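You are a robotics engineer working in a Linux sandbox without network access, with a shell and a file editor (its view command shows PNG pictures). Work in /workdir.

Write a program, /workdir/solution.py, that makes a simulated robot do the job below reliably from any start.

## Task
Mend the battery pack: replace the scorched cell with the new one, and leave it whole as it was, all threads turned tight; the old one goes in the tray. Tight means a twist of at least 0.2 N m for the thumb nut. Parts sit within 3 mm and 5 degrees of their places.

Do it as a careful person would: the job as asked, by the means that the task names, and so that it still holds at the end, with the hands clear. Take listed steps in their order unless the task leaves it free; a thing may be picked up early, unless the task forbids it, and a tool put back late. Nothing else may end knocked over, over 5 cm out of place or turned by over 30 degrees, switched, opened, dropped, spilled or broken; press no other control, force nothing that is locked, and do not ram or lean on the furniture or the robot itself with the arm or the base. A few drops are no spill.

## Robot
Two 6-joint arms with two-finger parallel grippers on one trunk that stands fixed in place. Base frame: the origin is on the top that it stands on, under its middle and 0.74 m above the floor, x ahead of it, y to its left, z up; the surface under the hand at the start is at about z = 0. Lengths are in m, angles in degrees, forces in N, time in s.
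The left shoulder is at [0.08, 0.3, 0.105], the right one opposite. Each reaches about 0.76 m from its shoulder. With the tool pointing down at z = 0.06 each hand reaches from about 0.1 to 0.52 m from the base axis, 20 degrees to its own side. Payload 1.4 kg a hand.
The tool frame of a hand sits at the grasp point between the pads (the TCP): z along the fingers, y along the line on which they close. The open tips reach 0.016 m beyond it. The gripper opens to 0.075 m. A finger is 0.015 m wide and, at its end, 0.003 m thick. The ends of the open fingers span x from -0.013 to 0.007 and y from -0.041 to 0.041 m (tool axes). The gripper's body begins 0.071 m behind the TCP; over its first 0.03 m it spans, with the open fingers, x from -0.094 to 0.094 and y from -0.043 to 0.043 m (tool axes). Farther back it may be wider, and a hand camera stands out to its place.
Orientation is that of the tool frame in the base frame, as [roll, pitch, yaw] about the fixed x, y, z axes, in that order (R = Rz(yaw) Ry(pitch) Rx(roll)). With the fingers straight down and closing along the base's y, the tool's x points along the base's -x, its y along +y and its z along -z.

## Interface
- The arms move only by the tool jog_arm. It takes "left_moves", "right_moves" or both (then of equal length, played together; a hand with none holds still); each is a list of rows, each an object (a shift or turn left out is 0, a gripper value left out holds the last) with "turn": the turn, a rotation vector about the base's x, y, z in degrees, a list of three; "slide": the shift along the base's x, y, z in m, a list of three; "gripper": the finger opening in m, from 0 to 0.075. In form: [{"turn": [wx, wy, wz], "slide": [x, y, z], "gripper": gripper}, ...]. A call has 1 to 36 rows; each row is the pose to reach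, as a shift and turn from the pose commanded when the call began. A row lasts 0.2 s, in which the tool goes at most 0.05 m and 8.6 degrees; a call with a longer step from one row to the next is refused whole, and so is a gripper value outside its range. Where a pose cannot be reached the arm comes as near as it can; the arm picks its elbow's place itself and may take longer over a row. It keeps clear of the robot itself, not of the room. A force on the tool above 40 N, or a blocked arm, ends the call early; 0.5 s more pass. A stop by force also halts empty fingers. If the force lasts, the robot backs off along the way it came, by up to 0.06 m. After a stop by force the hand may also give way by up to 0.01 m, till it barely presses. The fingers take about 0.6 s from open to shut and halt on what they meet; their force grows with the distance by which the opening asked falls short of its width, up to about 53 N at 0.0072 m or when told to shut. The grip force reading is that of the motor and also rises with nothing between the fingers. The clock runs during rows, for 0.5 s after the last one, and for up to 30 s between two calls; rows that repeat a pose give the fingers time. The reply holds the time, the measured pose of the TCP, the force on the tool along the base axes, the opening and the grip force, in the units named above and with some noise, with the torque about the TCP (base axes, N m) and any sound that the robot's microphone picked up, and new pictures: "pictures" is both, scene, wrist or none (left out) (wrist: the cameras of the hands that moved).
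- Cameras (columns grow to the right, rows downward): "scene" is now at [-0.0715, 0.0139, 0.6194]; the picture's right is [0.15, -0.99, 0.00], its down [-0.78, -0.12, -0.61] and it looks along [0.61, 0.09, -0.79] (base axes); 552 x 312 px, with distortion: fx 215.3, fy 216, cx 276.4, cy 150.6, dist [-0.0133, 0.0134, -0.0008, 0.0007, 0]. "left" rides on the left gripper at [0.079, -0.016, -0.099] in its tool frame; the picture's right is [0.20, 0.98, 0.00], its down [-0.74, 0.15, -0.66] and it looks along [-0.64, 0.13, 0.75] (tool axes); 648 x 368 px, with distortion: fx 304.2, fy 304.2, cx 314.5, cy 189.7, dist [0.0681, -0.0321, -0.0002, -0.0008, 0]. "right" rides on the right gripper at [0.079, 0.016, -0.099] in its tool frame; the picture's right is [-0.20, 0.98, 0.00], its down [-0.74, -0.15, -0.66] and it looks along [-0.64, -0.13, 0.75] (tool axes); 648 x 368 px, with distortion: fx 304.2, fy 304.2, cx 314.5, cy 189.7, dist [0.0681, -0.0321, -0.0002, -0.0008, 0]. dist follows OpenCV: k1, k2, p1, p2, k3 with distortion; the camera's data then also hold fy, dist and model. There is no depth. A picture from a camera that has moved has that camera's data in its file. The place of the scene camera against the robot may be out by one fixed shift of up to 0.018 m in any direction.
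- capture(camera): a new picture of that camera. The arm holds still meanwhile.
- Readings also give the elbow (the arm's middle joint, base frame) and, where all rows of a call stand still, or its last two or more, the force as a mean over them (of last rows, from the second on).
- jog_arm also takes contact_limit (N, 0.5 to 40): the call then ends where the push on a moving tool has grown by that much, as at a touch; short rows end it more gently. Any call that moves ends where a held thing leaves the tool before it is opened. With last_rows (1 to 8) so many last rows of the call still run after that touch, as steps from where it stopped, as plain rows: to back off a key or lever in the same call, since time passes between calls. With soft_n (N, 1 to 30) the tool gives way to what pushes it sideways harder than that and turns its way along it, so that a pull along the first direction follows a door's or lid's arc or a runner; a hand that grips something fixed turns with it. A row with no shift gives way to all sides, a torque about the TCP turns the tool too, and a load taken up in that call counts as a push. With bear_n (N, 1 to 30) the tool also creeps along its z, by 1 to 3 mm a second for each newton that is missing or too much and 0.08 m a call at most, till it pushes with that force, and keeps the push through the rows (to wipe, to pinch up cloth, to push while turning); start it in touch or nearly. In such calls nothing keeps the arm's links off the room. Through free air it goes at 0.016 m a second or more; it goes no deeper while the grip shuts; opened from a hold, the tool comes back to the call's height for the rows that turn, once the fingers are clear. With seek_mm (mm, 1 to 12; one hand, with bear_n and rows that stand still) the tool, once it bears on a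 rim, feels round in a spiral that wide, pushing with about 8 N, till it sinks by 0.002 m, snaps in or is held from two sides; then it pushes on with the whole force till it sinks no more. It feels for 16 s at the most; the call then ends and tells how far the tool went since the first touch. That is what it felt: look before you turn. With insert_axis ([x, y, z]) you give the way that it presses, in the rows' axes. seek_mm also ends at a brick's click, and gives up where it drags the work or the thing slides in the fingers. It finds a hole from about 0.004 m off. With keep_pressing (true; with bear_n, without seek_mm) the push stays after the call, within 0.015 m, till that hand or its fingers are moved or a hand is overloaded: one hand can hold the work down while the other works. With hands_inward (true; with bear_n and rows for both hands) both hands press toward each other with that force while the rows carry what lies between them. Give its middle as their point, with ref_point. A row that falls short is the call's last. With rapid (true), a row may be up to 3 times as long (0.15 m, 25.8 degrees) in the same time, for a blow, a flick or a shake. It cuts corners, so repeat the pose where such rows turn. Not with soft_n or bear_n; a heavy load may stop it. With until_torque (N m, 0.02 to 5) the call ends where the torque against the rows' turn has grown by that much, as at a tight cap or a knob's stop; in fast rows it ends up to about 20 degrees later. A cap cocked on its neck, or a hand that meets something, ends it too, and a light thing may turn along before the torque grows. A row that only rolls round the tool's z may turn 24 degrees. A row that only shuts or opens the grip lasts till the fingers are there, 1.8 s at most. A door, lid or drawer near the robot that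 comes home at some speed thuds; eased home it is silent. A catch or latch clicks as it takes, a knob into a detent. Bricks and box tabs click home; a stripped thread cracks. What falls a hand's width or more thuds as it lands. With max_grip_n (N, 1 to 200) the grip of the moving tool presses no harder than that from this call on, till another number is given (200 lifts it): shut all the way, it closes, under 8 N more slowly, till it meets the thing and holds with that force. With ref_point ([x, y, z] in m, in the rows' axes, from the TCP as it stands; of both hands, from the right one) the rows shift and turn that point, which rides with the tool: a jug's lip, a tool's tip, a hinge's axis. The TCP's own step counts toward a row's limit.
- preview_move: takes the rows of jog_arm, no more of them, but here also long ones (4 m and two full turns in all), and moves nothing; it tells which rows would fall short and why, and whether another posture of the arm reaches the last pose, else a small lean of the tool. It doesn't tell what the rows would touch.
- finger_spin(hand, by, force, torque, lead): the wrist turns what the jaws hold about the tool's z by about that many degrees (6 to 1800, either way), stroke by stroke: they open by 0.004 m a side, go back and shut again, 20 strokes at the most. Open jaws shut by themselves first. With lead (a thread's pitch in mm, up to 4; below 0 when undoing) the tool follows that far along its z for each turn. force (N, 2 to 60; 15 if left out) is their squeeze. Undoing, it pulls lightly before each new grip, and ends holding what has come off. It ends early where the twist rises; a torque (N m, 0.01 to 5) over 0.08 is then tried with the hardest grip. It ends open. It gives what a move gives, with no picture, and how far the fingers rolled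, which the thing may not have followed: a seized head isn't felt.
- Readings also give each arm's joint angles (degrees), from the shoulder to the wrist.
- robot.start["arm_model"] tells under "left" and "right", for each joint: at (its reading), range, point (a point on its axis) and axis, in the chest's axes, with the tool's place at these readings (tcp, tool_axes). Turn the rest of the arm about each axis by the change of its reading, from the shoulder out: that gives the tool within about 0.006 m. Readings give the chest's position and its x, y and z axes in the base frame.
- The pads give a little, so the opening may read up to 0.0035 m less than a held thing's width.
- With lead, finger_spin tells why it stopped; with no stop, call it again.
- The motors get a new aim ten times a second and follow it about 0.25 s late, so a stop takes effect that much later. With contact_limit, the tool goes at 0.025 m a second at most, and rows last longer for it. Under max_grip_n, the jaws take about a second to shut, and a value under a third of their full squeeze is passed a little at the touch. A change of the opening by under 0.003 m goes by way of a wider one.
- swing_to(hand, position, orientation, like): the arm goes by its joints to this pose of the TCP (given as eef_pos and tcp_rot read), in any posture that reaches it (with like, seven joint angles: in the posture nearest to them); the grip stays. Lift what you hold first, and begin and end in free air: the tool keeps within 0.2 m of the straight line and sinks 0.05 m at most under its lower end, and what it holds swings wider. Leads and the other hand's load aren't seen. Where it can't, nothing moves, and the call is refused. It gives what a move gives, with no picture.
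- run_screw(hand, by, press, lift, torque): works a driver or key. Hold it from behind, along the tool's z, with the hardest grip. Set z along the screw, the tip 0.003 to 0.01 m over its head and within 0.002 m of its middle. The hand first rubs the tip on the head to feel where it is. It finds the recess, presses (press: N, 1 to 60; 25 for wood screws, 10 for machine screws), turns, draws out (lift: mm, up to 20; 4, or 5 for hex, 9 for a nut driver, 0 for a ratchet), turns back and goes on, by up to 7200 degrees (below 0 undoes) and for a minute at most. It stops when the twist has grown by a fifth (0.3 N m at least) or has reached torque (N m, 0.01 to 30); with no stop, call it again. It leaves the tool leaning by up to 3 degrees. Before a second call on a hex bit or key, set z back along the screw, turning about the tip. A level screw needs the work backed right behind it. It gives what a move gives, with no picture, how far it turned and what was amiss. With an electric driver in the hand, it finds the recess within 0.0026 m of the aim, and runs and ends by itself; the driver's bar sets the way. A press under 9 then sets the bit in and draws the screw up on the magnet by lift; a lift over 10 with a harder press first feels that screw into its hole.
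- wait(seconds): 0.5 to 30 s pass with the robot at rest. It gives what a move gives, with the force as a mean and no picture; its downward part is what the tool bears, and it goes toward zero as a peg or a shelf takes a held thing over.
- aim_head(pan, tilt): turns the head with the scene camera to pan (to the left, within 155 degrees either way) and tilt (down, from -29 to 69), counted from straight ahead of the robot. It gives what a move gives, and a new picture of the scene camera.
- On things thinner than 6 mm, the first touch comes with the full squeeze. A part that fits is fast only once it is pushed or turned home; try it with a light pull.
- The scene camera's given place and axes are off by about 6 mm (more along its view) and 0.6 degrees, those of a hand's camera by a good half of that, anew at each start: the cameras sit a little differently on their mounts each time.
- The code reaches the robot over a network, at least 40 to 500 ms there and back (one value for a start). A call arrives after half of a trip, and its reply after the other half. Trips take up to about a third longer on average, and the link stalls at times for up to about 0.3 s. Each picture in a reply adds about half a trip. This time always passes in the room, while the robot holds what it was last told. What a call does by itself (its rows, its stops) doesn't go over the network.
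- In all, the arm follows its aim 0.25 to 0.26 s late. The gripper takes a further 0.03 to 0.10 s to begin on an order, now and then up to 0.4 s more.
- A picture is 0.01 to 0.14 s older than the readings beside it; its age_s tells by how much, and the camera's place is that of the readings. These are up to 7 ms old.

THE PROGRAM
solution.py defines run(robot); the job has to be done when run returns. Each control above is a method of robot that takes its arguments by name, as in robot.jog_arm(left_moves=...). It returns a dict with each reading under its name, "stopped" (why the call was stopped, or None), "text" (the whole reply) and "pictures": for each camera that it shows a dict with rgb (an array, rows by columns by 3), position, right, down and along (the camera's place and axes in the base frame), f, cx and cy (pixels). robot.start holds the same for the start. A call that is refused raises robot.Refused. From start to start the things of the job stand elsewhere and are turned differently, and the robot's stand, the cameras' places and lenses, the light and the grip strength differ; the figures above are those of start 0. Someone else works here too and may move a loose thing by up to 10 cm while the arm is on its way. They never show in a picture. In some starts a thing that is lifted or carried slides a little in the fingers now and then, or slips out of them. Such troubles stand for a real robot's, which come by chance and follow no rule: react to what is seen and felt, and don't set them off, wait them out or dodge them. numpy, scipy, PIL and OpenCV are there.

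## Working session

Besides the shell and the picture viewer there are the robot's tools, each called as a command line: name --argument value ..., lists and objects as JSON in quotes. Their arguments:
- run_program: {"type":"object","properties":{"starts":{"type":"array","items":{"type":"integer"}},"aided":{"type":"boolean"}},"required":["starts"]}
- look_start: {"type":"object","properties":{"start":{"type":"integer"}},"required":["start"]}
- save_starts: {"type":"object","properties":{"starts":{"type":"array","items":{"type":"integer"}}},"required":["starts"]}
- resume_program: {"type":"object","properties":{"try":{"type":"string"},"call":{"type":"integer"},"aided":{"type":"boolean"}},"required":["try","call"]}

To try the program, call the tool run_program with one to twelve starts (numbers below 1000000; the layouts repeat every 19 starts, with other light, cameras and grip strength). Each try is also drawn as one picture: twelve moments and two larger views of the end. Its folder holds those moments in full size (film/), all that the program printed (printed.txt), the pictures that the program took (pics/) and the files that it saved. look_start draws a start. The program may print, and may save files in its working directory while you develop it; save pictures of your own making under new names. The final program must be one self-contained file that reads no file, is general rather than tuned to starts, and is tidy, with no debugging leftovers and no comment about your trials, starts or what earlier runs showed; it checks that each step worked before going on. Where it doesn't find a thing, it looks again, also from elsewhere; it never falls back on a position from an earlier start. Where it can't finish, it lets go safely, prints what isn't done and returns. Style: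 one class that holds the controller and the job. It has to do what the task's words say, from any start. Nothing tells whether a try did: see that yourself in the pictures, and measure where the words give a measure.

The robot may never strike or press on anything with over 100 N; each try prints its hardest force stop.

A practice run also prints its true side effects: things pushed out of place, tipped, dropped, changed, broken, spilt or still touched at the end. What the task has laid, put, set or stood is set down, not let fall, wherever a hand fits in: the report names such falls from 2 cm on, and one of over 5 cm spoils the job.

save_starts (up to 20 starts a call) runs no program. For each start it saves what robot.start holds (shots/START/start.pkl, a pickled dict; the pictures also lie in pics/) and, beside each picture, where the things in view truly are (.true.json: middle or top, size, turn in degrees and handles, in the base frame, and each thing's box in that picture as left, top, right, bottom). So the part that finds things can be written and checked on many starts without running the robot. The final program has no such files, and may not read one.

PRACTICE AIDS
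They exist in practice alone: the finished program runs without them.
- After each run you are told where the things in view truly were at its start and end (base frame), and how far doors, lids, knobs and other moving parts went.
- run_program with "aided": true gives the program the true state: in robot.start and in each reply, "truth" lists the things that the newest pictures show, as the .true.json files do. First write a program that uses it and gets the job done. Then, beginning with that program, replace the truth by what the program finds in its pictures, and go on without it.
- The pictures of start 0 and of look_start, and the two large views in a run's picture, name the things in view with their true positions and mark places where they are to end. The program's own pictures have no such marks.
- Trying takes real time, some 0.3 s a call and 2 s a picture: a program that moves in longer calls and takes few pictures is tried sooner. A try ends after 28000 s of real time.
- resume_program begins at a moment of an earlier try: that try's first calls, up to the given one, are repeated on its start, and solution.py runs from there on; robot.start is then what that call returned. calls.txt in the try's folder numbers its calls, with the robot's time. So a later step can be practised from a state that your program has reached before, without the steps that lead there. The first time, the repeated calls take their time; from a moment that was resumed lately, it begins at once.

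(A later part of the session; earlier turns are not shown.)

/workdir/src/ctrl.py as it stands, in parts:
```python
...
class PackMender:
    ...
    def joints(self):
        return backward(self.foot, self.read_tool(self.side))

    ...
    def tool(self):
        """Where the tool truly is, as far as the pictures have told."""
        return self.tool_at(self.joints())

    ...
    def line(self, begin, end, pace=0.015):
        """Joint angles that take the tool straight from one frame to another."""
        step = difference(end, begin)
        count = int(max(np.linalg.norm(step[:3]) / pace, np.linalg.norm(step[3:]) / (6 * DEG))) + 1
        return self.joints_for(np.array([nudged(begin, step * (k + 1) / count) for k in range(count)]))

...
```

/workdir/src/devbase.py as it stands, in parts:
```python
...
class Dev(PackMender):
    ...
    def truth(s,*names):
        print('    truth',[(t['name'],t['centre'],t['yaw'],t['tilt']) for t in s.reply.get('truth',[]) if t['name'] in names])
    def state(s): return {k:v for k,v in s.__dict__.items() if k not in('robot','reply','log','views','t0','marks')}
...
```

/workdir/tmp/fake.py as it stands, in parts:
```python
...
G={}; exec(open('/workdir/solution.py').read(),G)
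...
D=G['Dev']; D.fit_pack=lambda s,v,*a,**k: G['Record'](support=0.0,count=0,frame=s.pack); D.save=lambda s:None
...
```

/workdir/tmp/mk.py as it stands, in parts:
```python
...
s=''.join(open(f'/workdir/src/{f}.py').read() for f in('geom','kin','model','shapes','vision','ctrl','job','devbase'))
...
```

```bash
cd /workdir; cat src/job.py src/devbase.py tmp/e4.py tmp/mk.py tmp/fake.py tmp/dev.py
```

```text
    # ------------------------------------------------------------ taking and setting down

    def on_pack(self, x, z):
        return apply(self.pack, np.stack(np.broadcast_arrays(x, 0, z), -1) * MM)

    def bench_spots(self, yaws):
        """Level frames on the bench before the working arm."""
        x, y, yaw = combine(np.arange(0.1, 0.48, 0.02), np.arange(-0.42, 0.43, 0.02), yaws)
        out = np.hypot(x - self.foot[0], y - self.foot[1])
        keep = (np.abs(y) < 0.28 + 0.3 * x) & (out > 0.2) & (out < 0.4)
        return flat(x[keep], y[keep], yaw[keep])

    def best_place(self, places, grasp, shape, ignore=()):
        """The place where thing and hand have most room, and that room."""
        score = self.rate(places @ grasp, ignore)
        fits = score > 0
        apart = self.room(places[fits], skin(shape), ignore)
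        way = np.linalg.norm(places[fits, :3, 3] - self.tool()[:3, 3], axis=1)
        score[fits] = np.minimum(score[fits], apart * 0.7) + 0.05 * apart.clip(0, 0.08) - 0.02 * way
        return places[score.argmax()], score.max()

    def park(self, name):
        """Sets what the hand holds down on a free place of the bench."""
        grasp = inverse(self.held.frame)
        level = turned(Y, np.pi * ((self.tool() @ self.held.frame)[2, 2] < 0))
        rest = shifted(z=-apply(level, skin(self.held.shape))[:, 2].min()) @ level
        place, score = self.best_place(self.bench_spots(np.arange(0, 360, 20) * DEG) @ rest, grasp, self.held.shape)
        if score < 0.005:
            raise Trouble(f"there is no room for the {name}")
        self.set_down(name, place)

    def set_down(self, name, place):
        goal = place @ inverse(self.held.frame)
        self.travel(raised(goal, 0.02))
        self.move(raised(goal, -1.5 * MM), pace=0.005)
        self.things[name] = Record(shape=self.held.shape, frame=place)
        self.let_go(0.03)

    def let_go(self, rise):
        self.held = None
        self.grip(self.reading("finger_gap") + 0.014)
        self.move(self.eased(raised(self.tool(), rise)))

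    def hold(self, shape, frame, force=30):
        """Shuts the fingers on a thing that lies between them."""
        gap = self.grip(0, force)
        self.held = Record(shape=shape, frame=inverse(self.tool()) @ frame, gap=gap)
        self.held.frame[1, 3] = 0

    # ------------------------------------------------------------ the nuts

    def stroke(self, post, rise, sense, lift=0.0):
        """Joint angles for one stroke round a post; sense 1 turns left, as in undoing."""
        share = np.cumsum([1, 2] + [3] * 8 + [2, 1]) / 27
        height = NUT_SEAT + 23.5 + rise + lift * np.minimum(1, np.minimum(4 * share, 6 * (1 - share)))
        return self.joints_for(self.over(self.on_pack(POSTS[post], height), sense * (110 - 220 * share) * DEG))

    def unscrew(self, post):
        name, x = f"nut {post}", POSTS[post]
        self.travel(self.over(self.on_pack(x, NUT_SEAT + 42), 110 * DEG), grip=0.034)
        self.watch_pack()
        goal = self.over(self.on_pack(x, NUT_SEAT + 23.5), 110 * DEG)
        self.move(goal)
        self.settle(goal, tries=1)
        self.grip(0.022)
        for rise in np.arange(1, 10) * 0.66:
            self.follow(self.stroke(post, rise - 0.3, 1), 0.036, self.stroke(post, rise, -1, max(0, 6 - rise)), 0.022, rapid=True)
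            self.fitted[name] = lifted(NUT, x, NUT_SEAT + rise)
            self.unsettle(0.001, 0.7)
            self.watch_pack()
        self.follow(self.stroke(post, THREAD, 1), rapid=True)
        del self.fitted[name]
        self.hold(NUT, pose(self.on_pack(x, NUT_SEAT + THREAD)))
        self.move(raised(self.tool(), 0.02), pace=0.006)
        self.watch_pack()


import pickle, time, os
np.set_printoptions(precision=2, suppress=True, linewidth=200)
def show(d): return np.r_[d[:3]*1000,np.degrees(d[3:])].round(1)
class Dev(PackMender):
    def __init__(s, robot):
        s.log=[]; s.views=[]; s.n=0; s.t0=time.time(); s.true=robot.start.get('truth',[])
        super().__init__(robot)
    def call(s, control, **k):
        r=super().call(control, **k); s.n+=1
        extra=[l for l in r['text'].split('\n') if not l.startswith(('left_','right_','chest','head','time_s','taken')) and 'joints allow' not in l and 'truth' not in l[:10]]
        if extra or r['stopped']: print('   !!',s.n,r['stopped'],extra)
        s.log.append((s.n,control,k,{a:b for a,b in r.items() if a not in('pictures','text')}))
        return r
    def tag(s): return '#%d t=%.0f r=%.0f'%(s.n,s.reply['time_s'],time.time()-s.t0)
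    def st(s,tag=''):
        t=s.tool(); print(s.tag(),tag,'tool',(t[:3,3]*1000).round(1),'F',s.reading('contact_force'),s.reading('ft_torque'),'gap',s.reading('finger_gap'),s.reading('grasp_force'))
    def move(s,g,*a,**k):
        r=super().move(g,*a,**k); print(s.tag(),'move miss',show(difference(g,s.tool())),'F',s.reading('contact_force')); return r
    def travel(s,g,**k):
        r=super().travel(g,**k); print(s.tag(),'travel to',(g[:3,3]*1000).round(),np.degrees(s.joints()).round(),'room %.0f'%(s.last_room*1000),'miss',show(difference(g,s.tool()))); return r
    def grip(s,*a,**k):
        r=super().grip(*a,**k); s.st('grip%s'%(a,)); return r
    def look(s,*a,**k):
        v=super().look(*a,**k); p=s.reply['pictures'][s.side]
        s.views.append(dict(n=s.n,pic={**p,'rgb':cv2.imencode('.png',p['rgb'])[1]},seen=np.packbits(v.seen),frame=v.frame.copy(),mount=s.mount.copy(),pack=s.pack,joints=s.joints(),gap=s.reading('finger_gap'),side=s.side,truth=s.reply.get('truth'),offsets=s.offsets.copy(),shift=s.shift.copy(),play=s.play.copy(),fitted=dict(s.fitted),things=pickle.loads(pickle.dumps(s.things)),held=pickle.loads(pickle.dumps(s.held))))
        return v
    def truth(s,*names):
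        print('    truth',[(t['name'],t['centre'],t['yaw'],t['tilt']) for t in s.reply.get('truth',[]) if t['name'] in names])
    def state(s): return {k:v for k,v in s.__dict__.items() if k not in('robot','reply','log','views','t0','marks')}
    def mark(s,name):
        s.__dict__.setdefault('marks',{})[name]=pickle.dumps(s.state()); print(s.tag(),'MARK',name)
    def save(s): s.mark('end'); pickle.dump(dict(log=s.log,views=s.views,marks=s.marks),open('log.pkl','wb'))
    def register(s,v,f):
        d=show(difference(f.frame,s.pack)); super().register(v,f)
        print(s.tag(),'pack %.2f'%f.support,f.count,d,'off',np.degrees(s.offsets[1:]).round(1),'play',np.degrees(s.play).round(1),'at',(s.pack[:2,3]*1000).round(1),np.degrees(heading(s.pack)).round(1))
    def fit_pack(s,*a,**k):
        f=super().fit_pack(*a,**k)
        if f.support<=0.6: print(s.tag(),'PACK POOR %.2f'%f.support,f.count,show(difference(f.frame,s.pack)))
        return f
    def true_survey(s,things=None):
        T=things or s.true; fr=lambda t,z=0: flat(*t['centre'][:2],t['yaw']*DEG,z)
        s.pack=fr([t for t in T if t['name']=='pack base'][0])
        for t in T:
            if t['name']=='tray': s.things['tray']=Record(shape=TRAY,frame=fr(t))
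            if t['name']=='cell holder': s.things['holder']=Record(shape=HOLDER,frame=fr(t))
            if t['name']=='leaflet': s.things['leaflet']=Record(shape=LEAFLET,frame=fr(t))
            if t['name']=='cell' and t['centre'][2]<0.035: s.things['new cell']=Record(shape=CELL,frame=fr(t,0.0325))
def tighten_test(s):
    x=POSTS[0]
    s.travel(s.over(s.on_pack(x,NUT_SEAT+42),110*DEG),grip=0.034); s.watch_pack()
    g=s.over(s.on_pack(x,NUT_SEAT+23.5),110*DEG); s.move(g); s.settle(g,tries=1); s.grip(0.022)
    s.follow(s.stroke(0,0.3,1),0.036,s.stroke(0,0.6,-1,5),0.022,rapid=True); s.follow(s.stroke(0,1,1),rapid=True); s.watch_pack(); s.truth('thumb nut','pack base')
    s.grip(0.036); s.grip(0,5)
    for k in range(3):
        s.follow(s.stroke(0,0.6-0.3*k,-1),rapid=True); s.st('light'); s.unsettle(0.002,5); s.watch_pack(); s.truth('thumb nut','pack base')
        s.follow(0.036,s.stroke(0,0,1,5),rapid=True); s.grip(0,5)
    s.mark('light')
    roll=-110
    for force in (10,10,20,20,35,35,35,53,53,53,53):
        s.grip(0,force)
        s.follow(s.joints_for(s.over(s.on_pack(x,NUT_SEAT+22+np.zeros(5)),(roll+np.linspace(3,15,5))*DEG))); roll+=15
        s.call('wait',seconds=0.5); s.st('force %d'%force); print(s.reading('mean force'),np.degrees(s.joints())); s.unsettle(0.003,8); s.watch_pack(); s.truth('thumb nut','pack base')
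    s.grip(0.036); s.st('open')
def job(s):
    s.true_survey(); s.use('right'); s.look(calibrate=True)
    s.travel(s.over(s.on_pack(0,130),0)); s.watch_pack(0.03,calibrate=True)
    s.travel(s.over(s.on_pack(0,130),-70*DEG)); s.watch_pack()
    if abs(heading(s.pack)/DEG+42)<2.5: return tighten_test(s)
    for post in (0,1):
        s.unscrew(post); s.truth('thumb nut','pack base'); s.mark('off%d'%post)
        s.park('nut %d'%post); s.look(); s.truth('thumb nut'); print(s.things['nut %d'%post].frame[:3,3])
    s.mark('nuts')
    grasps=shifted(np.array([20,-20])*MM,0,18*MM)@downward(np.array([0,np.pi]))
    lid=s.pack@shifted(z=LID_SEAT*MM); grasp=grasps[np.argmax(slack(s.joints_for(lid@grasps)))]
    s.travel(raised(lid@grasp,0.035),grip=0.042); s.watch_pack()
    lid=s.pack@shifted(z=LID_SEAT*MM); s.move(raised(lid@grasp,0.004)); s.watch_pack(); s.settle(s.pack@shifted(z=(LID_SEAT+1)*MM)@grasp)
    s.hold(LID,s.pack@shifted(z=(LID_SEAT+1)*MM)); s.watch_pack(); del s.fitted['lid']; s.mark('lid gripped')
    for k in range(4):
        s.move(raised(s.tool(),0.011),pace=0.004); s.watch_pack(); s.truth('pack base','cell spacer','contact board','cell')
    s.park('lid'); s.look(); s.truth('cell spacer','contact board'); s.mark('lid')
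    for x,roll in ((0,0),(40,70),(-40,-70),(0,105),(0,-105)):
        s.travel(s.over(s.on_pack(x,120),roll*DEG),grip=0.06); s.watch_pack(); s.truth('pack base','cell','scorched cell')
# mk.py experiment.py [run dir, mark]
import sys,pickle,base64
s=''.join(open(f'/workdir/src/{f}.py').read() for f in('geom','kin','model','shapes','vision','ctrl','job','devbase'))
if len(sys.argv)>2:
    st=pickle.load(open(sys.argv[2]+'/log.pkl','rb'))['marks'][sys.argv[3]]
    s+='\nimport base64\nSTATE=pickle.loads(base64.b64decode(%r))\n'%base64.b64encode(st); print('resume at call',pickle.loads(st)['n'])
s+=open(sys.argv[1]).read()+'''
def run(robot):
    s=Dev(robot)
    if 'STATE' in globals():
        s.__dict__.update(STATE)
        if s.side+'_eef_pos' not in s.reply: s.call('wait',seconds=0.5)
    try: job(s)
    except Exception:
        import traceback; print(traceback.format_exc())
    finally: s.save()
'''
open('/workdir/solution.py','w').write(s)
# kinematic stand-in for quick syntax checks: perfect arm, constant picture
import pickle,sys,json,glob,copy,numpy as np
sys.path.insert(0,'/workdir/tmp')
G={}; exec(open('/workdir/solution.py').read(),G)
from scipy.spatial.transform import Rotation
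from map import things
class R:
    class Refused(Exception): pass
    def __init__(s,n):
        s.start=pickle.load(open(f'/workdir/shots/{n}/start.pkl','rb')); s.start['truth']=[t for t in things(n) if 'centre' in t]; s.r=dict(s.start)
    def jog_arm(s,**k):
        for h in('left','right'):
            if h+'_moves' in k:
                m=k[h+'_moves']; assert len(m)<=36
                s.r[h+'_eef_pos']=(np.array(s.r[h+'_eef_pos'])+m[-1]['slide']).tolist()
                s.r[h+'_tcp_rot']=(Rotation.from_rotvec(m[-1]['turn'],degrees=True)*Rotation.from_euler('xyz',s.r[h+'_tcp_rot'],degrees=True)).as_euler('xyz',degrees=True).tolist()
                for r in m:
                    if 'gripper' in r: s.r[h+'_finger_gap']=r['gripper'] or 0.024
                s.r['time_s']+=0.2*len(m)+0.7
        s.r['stopped']=None; s.r['text']=''; return dict(s.r)
    def capture(s,**k): s.r['stopped']=None; s.r['text']=''; return dict(s.r)
    def wait(s,**k): s.r['right_mean force']=0; return s.capture()
D=G['Dev']; D.fit_pack=lambda s,v,*a,**k: G['Record'](support=0.0,count=0,frame=s.pack); D.save=lambda s:None
G['run'](R(int(sys.argv[1])))
import pickle,sys,time
for f in ('geom','kin','model','shapes','vision'): exec(open(f'/workdir/src/{f}.py').read())
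def camframe(p): return pose(p['position'],Rotation.from_matrix(np.c_[p['right'],p['down'],p['along']]).as_matrix())
def toolframe(r,h): return pose(r[h+'_eef_pos'],Rotation.from_euler('xyz',r[h+'_tcp_rot'],degrees=True).as_matrix())
def draw(view,res,sc=2,crop=None):
    im=(np.clip(view.rgb*0.6,0,1)**0.8*255).astype(np.uint8)[:,:,::-1].copy(); im[~view.seen]=(im[~view.seen]*0.7+[50,0,0]).astype(np.uint8)
    im=cv2.resize(im,None,fx=sc,fy=sc,interpolation=cv2.INTER_CUBIC)
    for r in res:
        if not hasattr(r,'edges'): continue
        px=project(view,apply(r.frame,r.edges.points))
        for p,s,m in zip(px,r.sure,r.miss):
            c=(0,255,255) if s>0.15 and abs(m)<1 else (255,0,255)
            cv2.circle(im,(int(((p[0]+.5)*sc-.5)*8),int(((p[1]+.5)*sc-.5)*8)),6,c,-1,cv2.LINE_AA,3)
    return im[::-1,::-1]
def grid(ims,cols,out='/workdir/tmp/m.png'):
    H=max(i.shape[0] for i in ims);W=max(i.shape[1] for i in ims)
    ims=[cv2.copyMakeBorder(np.ascontiguousarray(i),0,H-i.shape[0],0,W-i.shape[1],0) for i in ims]
    while len(ims)%cols: ims.append(np.zeros_like(ims[0]))
    cv2.imwrite(out,np.vstack([np.hstack(ims[i:i+cols]) for i in range(0,len(ims),cols)]))
np.set_printoptions(precision=2,suppress=True,linewidth=170)
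def show(d): return np.r_[d[:3]*1000,np.degrees(d[3:])].round(2)
def bundle(views,frames,build,par,free,iters=4,reaches=(4,3,2,2),others=None):
    """build(par)->shape (or list per view); refine par[free] and the frames"""
    par=dict(par); frames=list(frames)
    for it in range(iters):
        n=len(free); H=np.eye(n)/2.0**2; g=np.zeros(n); fits=[]
        for k,v in enumerate(views):
            sh=np.array(build(par,k)); f=fit(v,sh,frames[k],spread(10,10,10,5,5,5),reaches=(reaches[it],)*2,others=others[k] if others else ()); frames[k]=f.frame; fits.append(f)
            if f.count<30: continue
            e=f.edges; S=sh[e.solids]
            c=np.c_[S[:,:2],S[:,4]]; h=np.c_[S[:,2:4],S[:,5]-S[:,4]]; u=(e.points-c)/h
            now=project(v,apply(f.frame,e.points)); miss=((f.goal-now)*f.across).sum(1)
            Jp=[]
            for name in free:
                q=dict(par); q[name]+=0.01; S=np.array(build(q,k))[e.solids]
                pts=np.c_[S[:,:2],S[:,4]]+u*np.c_[S[:,2:4],S[:,5]-S[:,4]]
                Jp.append(((project(v,apply(f.frame,pts))-now)*f.across).sum(1)/0.01)
            Jp=np.array(Jp).T
            Jf=np.stack([((project(v,apply(nudged(f.frame,1e-5*d),e.points))-now)*f.across).sum(1)/1e-5 for d in np.eye(6)],1)
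            w=f.sure*(1-(miss/(reaches[it]+0.3)).clip(-1,1)**2)**2
            A=Jf.T@(w[:,None]*Jf)+np.eye(6)*1e2; B=Jf.T@(w[:,None]*Jp)
            H+=Jp.T@(w[:,None]*Jp)-B.T@np.linalg.solve(A,B); g+=Jp.T@(w*miss)-B.T@np.linalg.solve(A,Jf.T@(w*miss))
        d=np.linalg.solve(H,g)
        for name,x in zip(free,d): par[name]+=x
        print('it',it,'support',np.round([f.support for f in fits],2))
    sd=np.sqrt(np.diag(np.linalg.inv(H)))
    print(', '.join(f'{n}={par[n]:.2f}({s:.2f})' for n,s in zip(free,sd)))
    return par,fits
```

View /workdir/start0/pics/000_scene.png

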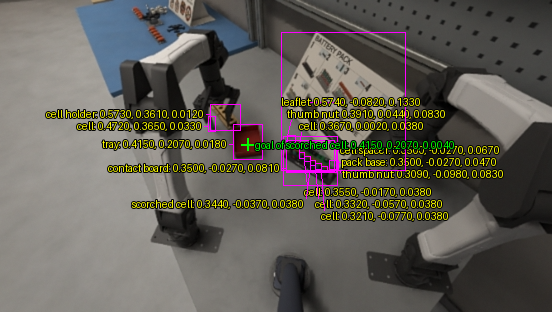

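```bash
cd /workdir; cat tmp/map.py; python3 tmp/mk.py tmp/e4.py; python3 tmp/fake.py 16 | grep -v '!!' | tail -30; ls runs/009_start16 runs/009_start16/pics | head -60
```

```text
import json,glob,cv2,numpy as np
def things(n):
    out={}
    for f in glob.glob(f'/workdir/shots/{n}/pics/*.true.json'):
        d=json.load(open(f)); d=d['things'] if isinstance(d,dict) else d
        for t in d: out[(t['name'],tuple(t.get('centre',t.get('top'))))]=t
    return list(out.values())
S=330
def px(p): return (int(200-p[1]*S),int(300-p[0]*S))
def canvas(n):
    im=np.full((330,400,3),235,np.uint8)
    for y in (0.3,-0.3):
        for r in (0.05,0.16,0.40): cv2.circle(im,px((0.06,y)),int(r*S),(170,170,170),1)
    for t in things(n):
        c=t.get('centre',t.get('top')); a=np.radians(t['yaw']); R=np.array([[np.cos(a),-np.sin(a)],[np.sin(a),np.cos(a)]])
        P=np.array([[1,1],[1,-1],[-1,-1],[-1,1]])*np.array(t['size'][:2])/2@R.T+c[:2]
        col={'tray':(0,0,220),'leaflet':(120,120,120),'cell holder':(60,160,200),'pack base':(0,0,0),'new cell':(200,160,0)}.get(t['name'])
        if col is None:
            if t['name'] in('cell','scorched cell','thumb nut','cell spacer','contact board'): continue
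            col=(255,0,255); print(n,t['name'],c,t['size'])
        cv2.polylines(im,[np.array([px(p) for p in P])],True,col,2)
        if t['name']=='pack base': cv2.circle(im,px(c[:2]-R[:,0]*0.09),4,(0,0,255),-1)
    cv2.putText(im,str(n),(5,20),0,0.7,(0,0,0),2); cv2.rectangle(im,(0,0),(399,329),(0,0,0),1)
    return im
if __name__=='__main__':
    ims=[canvas(n) for n in range(19)]+[np.zeros((330,400,3),np.uint8)]
    cv2.imwrite('/workdir/tmp/m.png',np.vstack([np.hstack(ims[i:i+5]) for i in range(0,20,5)]))
#2 t=2 r=0 travel to [ 293. -233.  130.] [ 16.   3. 100.  77.   0.  -0.] room 20 miss [-0.  0.  0. -0.  0.  0.]
#4 t=6 r=0 travel to [ 293. -233.  130.] [ 26.  -4. 107.  77.   0. -70.] room 20 miss [-0.  0.  0. -0. -0. -0.]
#6 t=13 r=0 travel to [ 299. -151.  117.] [ 23.  -2. 108.  74.  -0. 110.] room 7 miss [ 0. -0. -0.  0.  0.  0.]
#8 t=14 r=1 move miss [-0.  0.  0.  0. -0. -0.] F [-0.1, 0.4, 0.1]
#9 t=16 r=1 grip(0.022,) tool [ 298.7 -151.2   98.5] F [-0.1, 0.4, 0.1] [0.02, -0.01, 0.0] gap 0.022 0.0
#38 t=117 r=1 grip(0, 30) tool [ 298.7 -151.2  104.3] F [-0.1, 0.4, 0.1] [0.02, -0.01, 0.0] gap 0.024 0.0
Traceback (most recent call last):
  File "<string>", line 918, in run
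  File "<string>", line 899, in job
  File "<string>", line 826, in unscrew
  File "<string>", line 847, in move
  File "<string>", line 593, in move
Trouble: a place is out of the arm's reach

runs/009_start16:
calls.txt
film
film.png
log.pkl
pics
printed.txt
solution.py

runs/009_start16/pics:
000_left.json
000_left.png
000_right.json
000_right.png
000_scene.json
000_scene.png
001_right.json
001_right.png
003_right.json
003_right.png
006_right.json
006_right.png
009_right.json
009_right.png
016_right.json
016_right.png
019_right.json
019_right.png
022_right.json
022_right.png
025_right.json
025_right.png
028_right.json
028_right.png
031_right.json
031_right.png
034_right.json
034_right.png
037_right.json
037_right.png
040_right.json
040_right.png
043_right.json
043_right.png
046_right.json
046_right.png
049_right.json
049_right.png
052_right.json
052_right.png
055_right.json
055_right.png
058_right.json
058_right.png
061_right.json
061_right.png
063_right.json
063_right.png
066_right.json
066_right.png
```

```bash
cd /workdir; cat > tmp/dbg.py <<'E'
import re
src=open('/workdir/tmp/fake.py').read().replace("G['run']","""
old=D.move
def mv(s,g,*a,**k):
    p=s.line(s.tool(),g)
    if G['slack'](p).min()<-2: print(np.degrees(s.joints()),np.degrees(p))
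    return old(s,g,*a,**k)
D.move=mv
G['run']""")
exec(src)
E
python3 tmp/dbg.py 16 | grep -v '!!' | tail -14; tail -30 runs/009_start16/printed.txt
```

```text
#8 t=14 r=0 move miss [-0.  0.  0.  0. -0. -0.] F [-0.1, 0.4, 0.1]
#9 t=16 r=0 grip(0.022,) tool [ 298.7 -151.2   98.5] F [-0.1, 0.4, 0.1] [0.02, -0.01, 0.0] gap 0.022 0.0
#38 t=117 r=1 grip(0, 30) tool [ 298.7 -151.2  104.3] F [-0.1, 0.4, 0.1] [0.02, -0.01, 0.0] gap 0.024 0.0
[  38.32   -4.87  113.94   70.93   -0.   -134.44] [[  38.32   -5.03  111.81   73.22   -0.   -134.44]
 [  38.32   -5.1   109.6    75.5    -0.   -134.44]]
Traceback (most recent call last):
  File "<string>", line 918, in run
  File "<string>", line 899, in job
  File "<string>", line 826, in unscrew
  File "<string>", line 29, in mv
  File "<string>", line 847, in move
  File "<string>", line 593, in move
Trouble: a place is out of the arm's reach

#30 spot 7 0.78 350 [ 0.5 -0.2  0.4  0.2  0.  -0.4] off [ 0.   -0.5   0.04  2.94 -0.68 -2.48] sh [12.65  3.99 -6.04] play [ 0.1   0.05  0.08 -0.05 -0.28  0.  ] pack [ 293.73 -232.88] -94.2
   rise 6.6 [([0.293, -0.232, 0.047], -93.0, 0), ([0.297, -0.15, 0.089], 107.0, 0), ([0.289, -0.314, 0.083], -93.0, 0)]
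#31 t=143 cycle 10 real 19 miss [ 0.9 -0.1 -1.  -0.2  0.1  0.1] tool [ 298.8 -151.   106.8] F [-1.5, -1.2, 0.4] [-0.05, -0.04, -0.04] gap 0.0239 12.8
#32 spot 7 0.78 360 [-0.5 -0.1 -0.6 -0.7  0.3  0.6] off [ 0.   -0.53  0.02  2.96 -0.65 -2.5 ] sh [12.64  3.95 -6.22] play [-0.34 -0.18  0.02 -0.2   0.2   0.05] pack [ 294.45 -231.78] -94.0
   rise 7.3 [([0.292, -0.232, 0.047], -92.0, 0), ([0.296, -0.15, 0.089], -16.0, 0), ([0.289, -0.314, 0.083], -92.0, 0)]
#33 t=154 cycle 11 real 23 miss [-0.6 -0.  -0.2  0.2 -0.2 -0.2] tool [ 300.8 -149.9  106.7] F [1.1, 0.4, -0.6] [-0.01, -0.02, -0.07] gap 0.0241 13.1
#34 spot 7 0.8 357 [ 0.9  0.   0.5  0.8 -0.3 -0.3] off [ 0.   -0.53  0.02  2.98 -0.68 -2.52] sh [12.69  4.05 -6.25] play [ 0.24  0.12 -0.    0.04 -0.33  0.08] pack [ 294.12 -232.65] -93.7
   rise 7.9 [([0.293, -0.232, 0.047], -93.0, 0), ([0.297, -0.15, 0.089], -137.0, 0), ([0.29, -0.314, 0.083], -92.0, 0)]
#35 t=166 cycle 12 real 23 miss [-0.2 -1.7  1.6 -0.2  0.2  0.1] tool [ 299.6 -149.1  105.5] F [1.4, 0.6, 1.4] [-0.03, -0.01, 0.02] gap 0.0243 10.3
#36 spot 7 0.8 354 [ 0.2 -0.1 -0.   0.1  0.   0.1] off [ 0.   -0.53  0.02  2.99 -0.71 -2.57] sh [12.76  4.17 -6.29] play [ 0.18  0.07  0.05  0.03 -0.32  0.04] pack [ 294.26 -233.09] -93.6
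   rise 8.6 [([0.293, -0.232, 0.047], -92.0, 0), ([0.297, -0.15, 0.089], 100.0, 1), ([0.29, -0.314, 0.083], -92.0, 0)]
#37 t=177 cycle 13 real 22 miss [-0.   1.3 -0.3  0.1 -0.  -0. ] tool [ 299.4 -152.6  108. ] F [0.0, 0.7, -0.1] [-0.05, 0.0, -0.01] gap 0.0241 9.5
#38 spot 7 0.78 358 [-0.  -0.8 -0.3  0.   0.   0. ] off [ 0.   -0.53  0.03  2.99 -0.73 -2.61] sh [12.8   4.26 -6.28] play [ 0.2   0.04  0.01  0.04 -0.29  0.05] pack [ 294.4 -233.6] -93.5
   rise 9.2 [([0.293, -0.233, 0.047], -92.0, 0), ([0.297, -0.15, 0.089], -23.0, 1), ([0.29, -0.314, 0.083], -92.0, 0)]
#39 t=188 cycle 14 real 25 miss [ 0.2 -0.3 -0.   0.1 -0.2  0.2] tool [ 299.3 -151.5  108.4] F [0.2, 0.1, -0.1] [0.02, -0.01, 0.01] gap 0.0241 10.1
#40 spot 7 0.77 359 [-0.1 -0.  -0.2  0.1 -0.   0.1] off [ 0.   -0.53  0.03  2.99 -0.75 -2.62] sh [12.81  4.33 -6.26] play [ 0.12  0.03 -0.01  0.06 -0.27  0.03] pack [ 294.35 -233.94] -93.4
   rise 9.9 [([0.293, -0.233, 0.047], -92.0, 0), ([0.297, -0.151, 0.089], -145.0, 1), ([0.29, -0.315, 0.083], -92.0, 0)]
#41 t=200 cycle 15 real 22 miss [-0.1  0.2 -0.4 -0.1  0.1 -0.1] tool [ 299.3 -152.3  109.5] F [2.2, 1.8, 1.1] [-0.02, 0.02, 0.0] gap 0.0235 10.7
#42 spot 0 0.81 363 [ 0.4  0.   0.3  0.1  0.1 -0.2] off [ 0.   -0.54  0.03  3.01 -0.77 -2.66] sh [12.88  4.42 -6.33] play [ 0.15  0.    0.09 -0.03 -0.32  0.01] pack [ 294.94 -234.1 ] -93.5
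   rise 10.6 [([0.294, -0.233, 0.047], -92.0, 0), ([0.297, -0.151, 0.09], 83.0, 4), ([0.29, -0.315, 0.083], -92.0, 0)]
#43 t=210 cycle 16 real 16 miss [-0.4 -0.7  0.2  0.  -0.   0. ] tool [ 300.4 -151.5  109.5] F [0.6, -0.3, -1.0] [0.01, -0.01, -0.07] gap 0.0235 10.9
#44 spot 7 0.79 358 [ 0.4  0.  -0.1 -0.  -0.  -0.2] off [ 0.   -0.55  0.03  3.01 -0.79 -2.67] sh [12.91  4.47 -6.34] play [ 0.08  0.01  0.05  0.04 -0.25 -0.05] pack [ 295.17 -234.1 ] -93.8
   rise 11.2 [([0.294, -0.233, 0.047], -93.0, 0), ([0.298, -0.151, 0.089], -38.0, 0), ([0.29, -0.315, 0.083], -93.0, 0)]
#45 t=222 cycle 17 real 37 miss [0.5 0.8 0.7 0.1 0.1 0. ] tool [ 300.1 -153.   109.7] F [0.2, 0.4, -0.4] [0.04, 0.0, 0.0] gap 0.0235 10.2
#46 spot 7 0.78 358 [-0.1 -0.3 -0.  -0.   0.   0.2] off [ 0.   -0.55  0.03  3.02 -0.8  -2.69] sh [12.93  4.52 -6.35] play [ 0.05  0.02  0.02  0.01 -0.2   0.03] pack [ 295.27 -234.23] -93.7
   rise 11.9 [([0.294, -0.233, 0.047], -93.0, 0), ([0.298, -0.151, 0.089], -158.0, 2), ([0.29, -0.315, 0.083], -92.0, 0)]
   !! 47 stopped in row 6 (right hand): the held thing left the tool; the commanded pose is now the measured one ['stopped in row 6 (right hand): the held thing left the tool; the commanded pose is now the measured one']
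#47 t=226 cycle 18 real 15 miss [ -1.5  -1.9  -0.8   0.   -0.2 -67.5] tool [ 302.  -150.5  111.8] F [4.7, 2.9, 2.3] [-0.02, 0.0, 0.03] gap 0.0225 0.0
#48 spot 0 0.91 842 [-0.2 -0.1  0.4  0.1  0.  -0.3] off [ 0.   -0.45  0.02  2.94 -0.81 -2.59] sh [12.52  4.48 -6.04] play [ 0.12  0.07  0.06 -0.06 -0.28 -0.03] pack [ 295.23 -234.32] -93.9
   rise 12.5 [([0.294, -0.233, 0.047], -93.0, 0), ([0.298, -0.151, 0.089], -136.0, 0), ([0.29, -0.315, 0.083], -93.0, 0)]
```

```bash
cd /workdir; sed -i 's/\[1, 2\] + \[3\] \* 8 + \[2, 1\]/[1, 2] + [3] * 7 + [2, 1]/' src/job.py; python3 tmp/mk.py tmp/e4.py; for n in 16 10 15; do python3 tmp/fake.py $n | grep -v '!!' | tail -32; done
```

```text
    truth [('thumb nut', [0.299, -0.151, 0.083], -94.0, 0), ('thumb nut', [0.288, -0.315, 0.083], -94.0, 0)]
[ 0.4  -0.38  0.  ]
#87 t=244 r=3 MARK nuts
#89 t=253 r=3 travel to [ 294. -213.  114.] [ 29.  -0. 107.  73.   0. -57.] room 4 miss [ 0. -0. -0.  0. -0. -0.]
#91 t=255 r=3 move miss [-0. -0. -0. -0.  0.  0.] F [-0.1, 0.4, 0.1]
#93 t=256 r=3 move miss [ 0.  0.  0.  0. -0.  0.] F [-0.1, 0.4, 0.1]
#94 t=257 r=3 grip(0, 30) tool [ 294.4 -213.    79.5] F [-0.1, 0.4, 0.1] [0.02, -0.01, 0.0] gap 0.024 0.0
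#95 t=257 r=3 MARK lid gripped
#96 t=259 r=3 move miss [-0. -0.  0. -0.  0.  0.] F [-0.1, 0.4, 0.1]
    truth [('pack base', [0.293, -0.233, 0.047], -94.0, 0), ('cell', [0.297, -0.176, 0.038], -94.0, 0), ('cell', [0.295, -0.199, 0.038], -94.0, 180), ('cell', [0.294, -0.222, 0.038], -94.0, 0), ('cell', [0.427, -0.178, 0.033], 152.0, 0), ('cell', [0.291, -0.268, 0.038], -94.0, 0), ('cell', [0.289, -0.291, 0.038], -94.0, 180), ('cell spacer', [0.293, -0.233, 0.067], -94.0, 0), ('contact board', [0.293, -0.233, 0.081], -94.0, 0)]
#98 t=261 r=3 move miss [ 0.  0. -0.  0. -0. -0.] F [-0.1, 0.4, 0.1]
    truth [('pack base', [0.293, -0.233, 0.047], -94.0, 0), ('cell', [0.297, -0.176, 0.038], -94.0, 0), ('cell', [0.295, -0.199, 0.038], -94.0, 180), ('cell', [0.294, -0.222, 0.038], -94.0, 0), ('cell', [0.427, -0.178, 0.033], 152.0, 0), ('cell', [0.291, -0.268, 0.038], -94.0, 0), ('cell', [0.289, -0.291, 0.038], -94.0, 180), ('cell spacer', [0.293, -0.233, 0.067], -94.0, 0), ('contact board', [0.293, -0.233, 0.081], -94.0, 0)]
#100 t=262 r=3 move miss [ 0.  0. -0. -0.  0.  0.] F [-0.1, 0.4, 0.1]
    truth [('pack base', [0.293, -0.233, 0.047], -94.0, 0), ('cell', [0.297, -0.176, 0.038], -94.0, 0), ('cell', [0.295, -0.199, 0.038], -94.0, 180), ('cell', [0.294, -0.222, 0.038], -94.0, 0), ('cell', [0.427, -0.178, 0.033], 152.0, 0), ('cell', [0.291, -0.268, 0.038], -94.0, 0), ('cell', [0.289, -0.291, 0.038], -94.0, 180), ('cell spacer', [0.293, -0.233, 0.067], -94.0, 0), ('contact board', [0.293, -0.233, 0.081], -94.0, 0)]
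#102 t=264 r=3 move miss [ 0. -0. -0. -0.  0. -0.] F [-0.1, 0.4, 0.1]
    truth [('pack base', [0.293, -0.233, 0.047], -94.0, 0), ('cell', [0.297, -0.176, 0.038], -94.0, 0), ('cell', [0.295, -0.199, 0.038], -94.0, 180), ('cell', [0.294, -0.222, 0.038], -94.0, 0), ('cell', [0.427, -0.178, 0.033], 152.0, 0), ('cell', [0.291, -0.268, 0.038], -94.0, 0), ('cell', [0.289, -0.291, 0.038], -94.0, 180), ('cell spacer', [0.293, -0.233, 0.067], -94.0, 0), ('contact board', [0.293, -0.233, 0.081], -94.0, 0)]
#104 t=270 r=3 travel to [ 455. -313.   38.] [-5. 38. 74. 68.  0. 35.] room 20 miss [ 0.  0. -0. -0.  0. -0.]
#105 t=272 r=3 move miss [ 0. -0.  0. -0. -0.  0.] F [-0.1, 0.4, 0.1]
#106 t=273 r=3 grip(0.038,) tool [ 455.3 -312.9   16.5] F [-0.1, 0.4, 0.1] [0.02, -0.01, 0.0] gap 0.038 0.0
#107 t=275 r=4 move miss [ 0. -0. -0.  0.  0. -0.] F [-0.1, 0.4, 0.1]
    truth [('cell spacer', [0.293, -0.233, 0.067], -94.0, 0), ('contact board', [0.293, -0.233, 0.081], -94.0, 0)]
#108 t=275 r=4 MARK lid
#109 t=279 r=4 travel to [ 293. -233.  120.] [ 16.   3. 102.  74.  -0.   0.] room 10 miss [ 0.  0.  0.  0. -0.  0.]
    truth [('pack base', [0.293, -0.233, 0.047], -94.0, 0), ('cell', [0.297, -0.176, 0.038], -94.0, 0), ('cell', [0.295, -0.199, 0.038], -94.0, 180), ('cell', [0.294, -0.222, 0.038], -94.0, 0), ('cell', [0.427, -0.178, 0.033], 152.0, 0), ('cell', [0.291, -0.268, 0.038], -94.0, 0), ('cell', [0.289, -0.291, 0.038], -94.0, 180), ('scorched cell', [0.292, -0.245, 0.038], -94.0, 180)]
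#111 t=283 r=4 travel to [ 290. -273.  120.] [ -4.  -6. 112.  75.  -0.  70.] room 10 miss [-0.  0.  0.  0.  0.  0.]
    truth [('pack base', [0.293, -0.233, 0.047], -94.0, 0), ('cell', [0.297, -0.176, 0.038], -94.0, 0), ('cell', [0.295, -0.199, 0.038], -94.0, 180), ('cell', [0.294, -0.222, 0.038], -94.0, 0), ('cell', [0.427, -0.178, 0.033], 152.0, 0), ('cell', [0.291, -0.268, 0.038], -94.0, 0), ('cell', [0.289, -0.291, 0.038], -94.0, 180), ('scorched cell', [0.292, -0.245, 0.038], -94.0, 180)]
#113 t=290 r=4 travel to [ 296. -193.  120.] [ 34.  -0. 106.  74.  -0. -70.] room 10 miss [0. 0. 0. 0. 0. 0.]
    truth [('pack base', [0.293, -0.233, 0.047], -94.0, 0), ('cell', [0.297, -0.176, 0.038], -94.0, 0), ('cell', [0.295, -0.199, 0.038], -94.0, 180), ('cell', [0.294, -0.222, 0.038], -94.0, 0), ('cell', [0.427, -0.178, 0.033], 152.0, 0), ('cell', [0.291, -0.268, 0.038], -94.0, 0), ('cell', [0.289, -0.291, 0.038], -94.0, 180), ('scorched cell', [0.292, -0.245, 0.038], -94.0, 180)]
#115 t=297 r=4 travel to [ 293. -233.  120.] [  6. -10. 115.  75.  -0. 105.] room 10 miss [ 0. -0. -0. -0.  0. -0.]
    truth [('pack base', [0.293, -0.233, 0.047], -94.0, 0), ('cell', [0.297, -0.176, 0.038], -94.0, 0), ('cell', [0.295, -0.199, 0.038], -94.0, 180), ('cell', [0.294, -0.222, 0.038], -94.0, 0), ('cell', [0.427, -0.178, 0.033], 152.0, 0), ('cell', [0.291, -0.268, 0.038], -94.0, 0), ('cell', [0.289, -0.291, 0.038], -94.0, 180), ('scorched cell', [0.292, -0.245, 0.038], -94.0, 180)]
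#118 t=306 r=4 travel to [ 293. -233.  120.] [  26.  -10.  115.   75.    0. -105.] room 10 miss [-0.  0.  0. -0. -0.  0.]
    truth [('pack base', [0.293, -0.233, 0.047], -94.0, 0), ('cell', [0.297, -0.176, 0.038], -94.0, 0), ('cell', [0.295, -0.199, 0.038], -94.0, 180), ('cell', [0.294, -0.222, 0.038], -94.0, 0), ('cell', [0.427, -0.178, 0.033], 152.0, 0), ('cell', [0.291, -0.268, 0.038], -94.0, 0), ('cell', [0.289, -0.291, 0.038], -94.0, 180), ('scorched cell', [0.292, -0.245, 0.038], -94.0, 180)]
    truth [('thumb nut', [0.236, -0.154, 0.083], -38.0, 0), ('thumb nut', [0.364, -0.256, 0.083], -38.0, 0)]
[ 0.44 -0.34  0.  ]
#86 t=243 r=3 MARK nuts
#87 t=248 r=3 travel to [ 316. -217.  114.] [ 11.   5. 102.  73.   0.  49.] room 3 miss [ 0. -0.  0. -0. -0. -0.]
#89 t=250 r=3 move miss [ 0.  0.  0. -0.  0.  0.] F [0.1, 0.7, 0.5]
#91 t=251 r=3 move miss [-0. -0. -0.  0.  0. -0.] F [0.1, 0.7, 0.5]
#92 t=252 r=3 grip(0, 30) tool [ 315.8 -217.3   79.5] F [0.1, 0.7, 0.5] [-0.02, -0.02, -0.03] gap 0.024 0.0
#93 t=252 r=3 MARK lid gripped
#94 t=254 r=3 move miss [-0. -0. -0. -0.  0. -0.] F [0.1, 0.7, 0.5]
    truth [('pack base', [0.3, -0.205, 0.047], -38.0, 0), ('cell', [0.424, -0.147, 0.033], 142.0, 0), ('cell spacer', [0.3, -0.205, 0.067], -38.0, 0), ('contact board', [0.3, -0.205, 0.081], -38.0, 0)]
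#96 t=256 r=3 move miss [ 0.  0.  0. -0.  0.  0.] F [0.1, 0.7, 0.5]
    truth [('pack base', [0.3, -0.205, 0.047], -38.0, 0), ('cell', [0.424, -0.147, 0.033], 142.0, 0), ('cell spacer', [0.3, -0.205, 0.067], -38.0, 0), ('contact board', [0.3, -0.205, 0.081], -38.0, 0)]
#98 t=257 r=3 move miss [ 0.  0.  0.  0. -0.  0.] F [0.1, 0.7, 0.5]
    truth [('pack base', [0.3, -0.205, 0.047], -38.0, 0), ('cell', [0.424, -0.147, 0.033], 142.0, 0), ('cell spacer', [0.3, -0.205, 0.067], -38.0, 0), ('contact board', [0.3, -0.205, 0.081], -38.0, 0)]
#100 t=259 r=3 move miss [ 0.  0.  0.  0. -0. -0.] F [0.1, 0.7, 0.5]
    truth [('pack base', [0.3, -0.205, 0.047], -38.0, 0), ('cell', [0.424, -0.147, 0.033], 142.0, 0), ('cell spacer', [0.3, -0.205, 0.067], -38.0, 0), ('contact board', [0.3, -0.205, 0.081], -38.0, 0)]
#102 t=262 r=4 travel to [ 295. -353.   38.] [-17.   5. 119.  55.  -0.  23.] room 20 miss [-0.  0.  0.  0.  0.  0.]
#103 t=264 r=4 move miss [0. 0. 0. 0. 0. 0.] F [0.1, 0.7, 0.5]
#104 t=265 r=4 grip(0.038,) tool [ 295.3 -352.9   16.5] F [0.1, 0.7, 0.5] [-0.02, -0.02, -0.03] gap 0.038 0.0
#105 t=267 r=4 move miss [ 0.  0. -0. -0. -0. -0.] F [0.1, 0.7, 0.5]
    truth [('cell spacer', [0.3, -0.205, 0.067], -38.0, 0), ('contact board', [0.3, -0.205, 0.081], -38.0, 0)]
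#106 t=267 r=4 MARK lid
#107 t=271 r=4 travel to [ 300. -205.  120.] [22.  7. 99. 75. -0.  0.] room 10 miss [ 0. -0. -0.  0.  0.  0.]
    truth [('pack base', [0.3, -0.205, 0.047], -38.0, 0), ('cell', [0.424, -0.147, 0.033], 142.0, 0)]
#109 t=275 r=4 travel to [ 332. -230.  120.] [  6.   4. 101.  74.  -0.  70.] room 10 miss [0. 0. 0. 0. 0. 0.]
    truth [('pack base', [0.3, -0.205, 0.047], -38.0, 0), ('cell', [0.424, -0.147, 0.033], 142.0, 0)]
#111 t=282 r=4 travel to [ 268. -180.  120.] [ 40.  -4. 110.  74.   0. -70.] room 10 miss [ 0. -0.  0. -0.  0. -0.]
    truth [('pack base', [0.3, -0.205, 0.047], -38.0, 0), ('cell', [0.424, -0.147, 0.033], 142.0, 0)]
#113 t=289 r=4 travel to [ 300. -205.  120.] [ 12.  -6. 112.  75.  -0. 105.] room 10 miss [-0.  0.  0.  0. -0.  0.]
    truth [('pack base', [0.3, -0.205, 0.047], -38.0, 0), ('cell', [0.424, -0.147, 0.033], 142.0, 0)]
#116 t=298 r=4 travel to [ 300. -205.  120.] [  31.   -6.  112.   75.    0. -105.] room 10 miss [ 0. -0.  0. -0. -0.  0.]
    truth [('pack base', [0.3, -0.205, 0.047], -38.0, 0), ('cell', [0.424, -0.147, 0.033], 142.0, 0)]
0 [ 44.92  -4.05 114.9   69.15   0.   -50.  ]
    truth [('pack base', [0.303, -0.221, 0.047], -42.0, 0), ('thumb nut', [0.243, -0.166, 0.083], -42.0, 0), ('thumb nut', [0.364, -0.276, 0.083], -42.0, 0)]
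#44 t=78 r=1 grip(0, 35) tool [ 242.1 -166.1   97. ] F [0.5, 0.2, 0.4] [0.02, -0.01, -0.01] gap 0.024 0.0
#46 t=80 r=1 force 35 tool [ 242.1 -166.1   97. ] F [0.5, 0.2, 0.4] [0.02, -0.01, -0.01] gap 0.024 0.0
0 [ 42.76  -2.11 113.07  69.04  -0.   -35.  ]
    truth [('pack base', [0.303, -0.221, 0.047], -42.0, 0), ('thumb nut', [0.243, -0.166, 0.083], -42.0, 0), ('thumb nut', [0.364, -0.276, 0.083], -42.0, 0)]
#48 t=82 r=1 grip(0, 35) tool [ 242.1 -166.1   97. ] F [0.5, 0.2, 0.4] [0.02, -0.01, -0.01] gap 0.024 0.0
#50 t=84 r=1 force 35 tool [ 242.1 -166.1   97. ] F [0.5, 0.2, 0.4] [0.02, -0.01, -0.01] gap 0.024 0.0
0 [ 40.16  -0.76 111.75  69.    -0.   -20.  ]
    truth [('pack base', [0.303, -0.221, 0.047], -42.0, 0), ('thumb nut', [0.243, -0.166, 0.083], -42.0, 0), ('thumb nut', [0.364, -0.276, 0.083], -42.0, 0)]
#52 t=85 r=1 grip(0, 35) tool [ 242.1 -166.1   97. ] F [0.5, 0.2, 0.4] [0.02, -0.01, -0.01] gap 0.024 0.0
#54 t=87 r=1 force 35 tool [ 242.1 -166.1   97. ] F [0.5, 0.2, 0.4] [0.02, -0.01, -0.01] gap 0.024 0.0
0 [ 37.31  -0.11 111.12  69.    -0.    -5.  ]
    truth [('pack base', [0.303, -0.221, 0.047], -42.0, 0), ('thumb nut', [0.243, -0.166, 0.083], -42.0, 0), ('thumb nut', [0.364, -0.276, 0.083], -42.0, 0)]
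#56 t=88 r=1 grip(0, 53) tool [ 242.1 -166.1   97. ] F [0.5, 0.2, 0.4] [0.02, -0.01, -0.01] gap 0.024 0.0
#58 t=90 r=1 force 53 tool [ 242.1 -166.1   97. ] F [0.5, 0.2, 0.4] [0.02, -0.01, -0.01] gap 0.024 0.0
0 [ 34.4   -0.24 111.25  69.    -0.    10.  ]
    truth [('pack base', [0.303, -0.221, 0.047], -42.0, 0), ('thumb nut', [0.243, -0.166, 0.083], -42.0, 0), ('thumb nut', [0.364, -0.276, 0.083], -42.0, 0)]
#60 t=91 r=1 grip(0, 53) tool [ 242.1 -166.1   97. ] F [0.5, 0.2, 0.4] [0.02, -0.01, -0.01] gap 0.024 0.0
#62 t=93 r=1 force 53 tool [ 242.1 -166.1   97. ] F [0.5, 0.2, 0.4] [0.02, -0.01, -0.01] gap 0.024 0.0
0 [ 31.62  -1.13 112.12  69.01  -0.    25.  ]
    truth [('pack base', [0.303, -0.221, 0.047], -42.0, 0), ('thumb nut', [0.243, -0.166, 0.083], -42.0, 0), ('thumb nut', [0.364, -0.276, 0.083], -42.0, 0)]
#64 t=94 r=1 grip(0, 53) tool [ 242.1 -166.1   97. ] F [0.5, 0.2, 0.4] [0.02, -0.01, -0.01] gap 0.024 0.0
#66 t=96 r=1 force 53 tool [ 242.1 -166.1   97. ] F [0.5, 0.2, 0.4] [0.02, -0.01, -0.01] gap 0.024 0.0
0 [ 29.15  -2.7  113.64  69.06   0.    40.  ]
    truth [('pack base', [0.303, -0.221, 0.047], -42.0, 0), ('thumb nut', [0.243, -0.166, 0.083], -42.0, 0), ('thumb nut', [0.364, -0.276, 0.083], -42.0, 0)]
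#68 t=98 r=1 grip(0, 53) tool [ 242.1 -166.1   97. ] F [0.5, 0.2, 0.4] [0.02, -0.01, -0.01] gap 0.024 0.0
#70 t=100 r=1 force 53 tool [ 242.1 -166.1   97. ] F [0.5, 0.2, 0.4] [0.02, -0.01, -0.01] gap 0.024 0.0
0 [ 27.16  -4.8  115.59  69.21  -0.    55.  ]
    truth [('pack base', [0.303, -0.221, 0.047], -42.0, 0), ('thumb nut', [0.243, -0.166, 0.083], -42.0, 0), ('thumb nut', [0.364, -0.276, 0.083], -42.0, 0)]
#72 t=101 r=1 grip(0.036,) tool [ 242.1 -166.1   97. ] F [0.5, 0.2, 0.4] [0.02, -0.01, -0.01] gap 0.036 0.0
#72 t=101 r=1 open tool [ 242.1 -166.1   97. ] F [0.5, 0.2, 0.4] [0.02, -0.01, -0.01] gap 0.036 0.0
```

```bash
cd /workdir; python3 - <<'E'
p='src/devbase.py'; s=open(p).read()
old=s[s.index("    def truth("):s.index("    def state(")]
new='''    def truth(s,*names):
        now=[(t['name'].split()[-1] if t['name']!='scorched cell' else 'old',*[int(round(c*1000)) for c in t['centre']],int(t['yaw']),int(t['tilt'])) for t in s.reply.get('truth',[]) if 'centre' in t and (not names or t['name'] in names)]
        known=s.__dict__.setdefault('known',set()); new=[t for t in now if t not in known]; known.update(now)
        if new: print('    truth',' '.join('%s(%d,%d,%d y%d t%d)'%t for t in new))
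'''
open(p,'w').write(s.replace(old,new))
E
python3 tmp/mk.py tmp/e4.py; python3 tmp/fake.py 16 | grep -v '!!' | tail -5
```

```text
    truth old(292,-245,38 y-94 t180)
#111 t=283 r=4 travel to [ 290. -273.  120.] [ -4.  -6. 112.  75.  -0.  70.] room 10 miss [-0.  0.  0.  0.  0.  0.]
#113 t=290 r=4 travel to [ 296. -193.  120.] [ 34.  -0. 106.  74.  -0. -70.] room 10 miss [0. 0. 0. 0. 0. 0.]
#115 t=297 r=4 travel to [ 293. -233.  120.] [  6. -10. 115.  75.  -0. 105.] room 10 miss [ 0. -0. -0. -0.  0. -0.]
#118 t=306 r=4 travel to [ 293. -233.  120.] [  26.  -10.  115.   75.    0. -105.] room 10 miss [-0.  0.  0. -0. -0.  0.]
```

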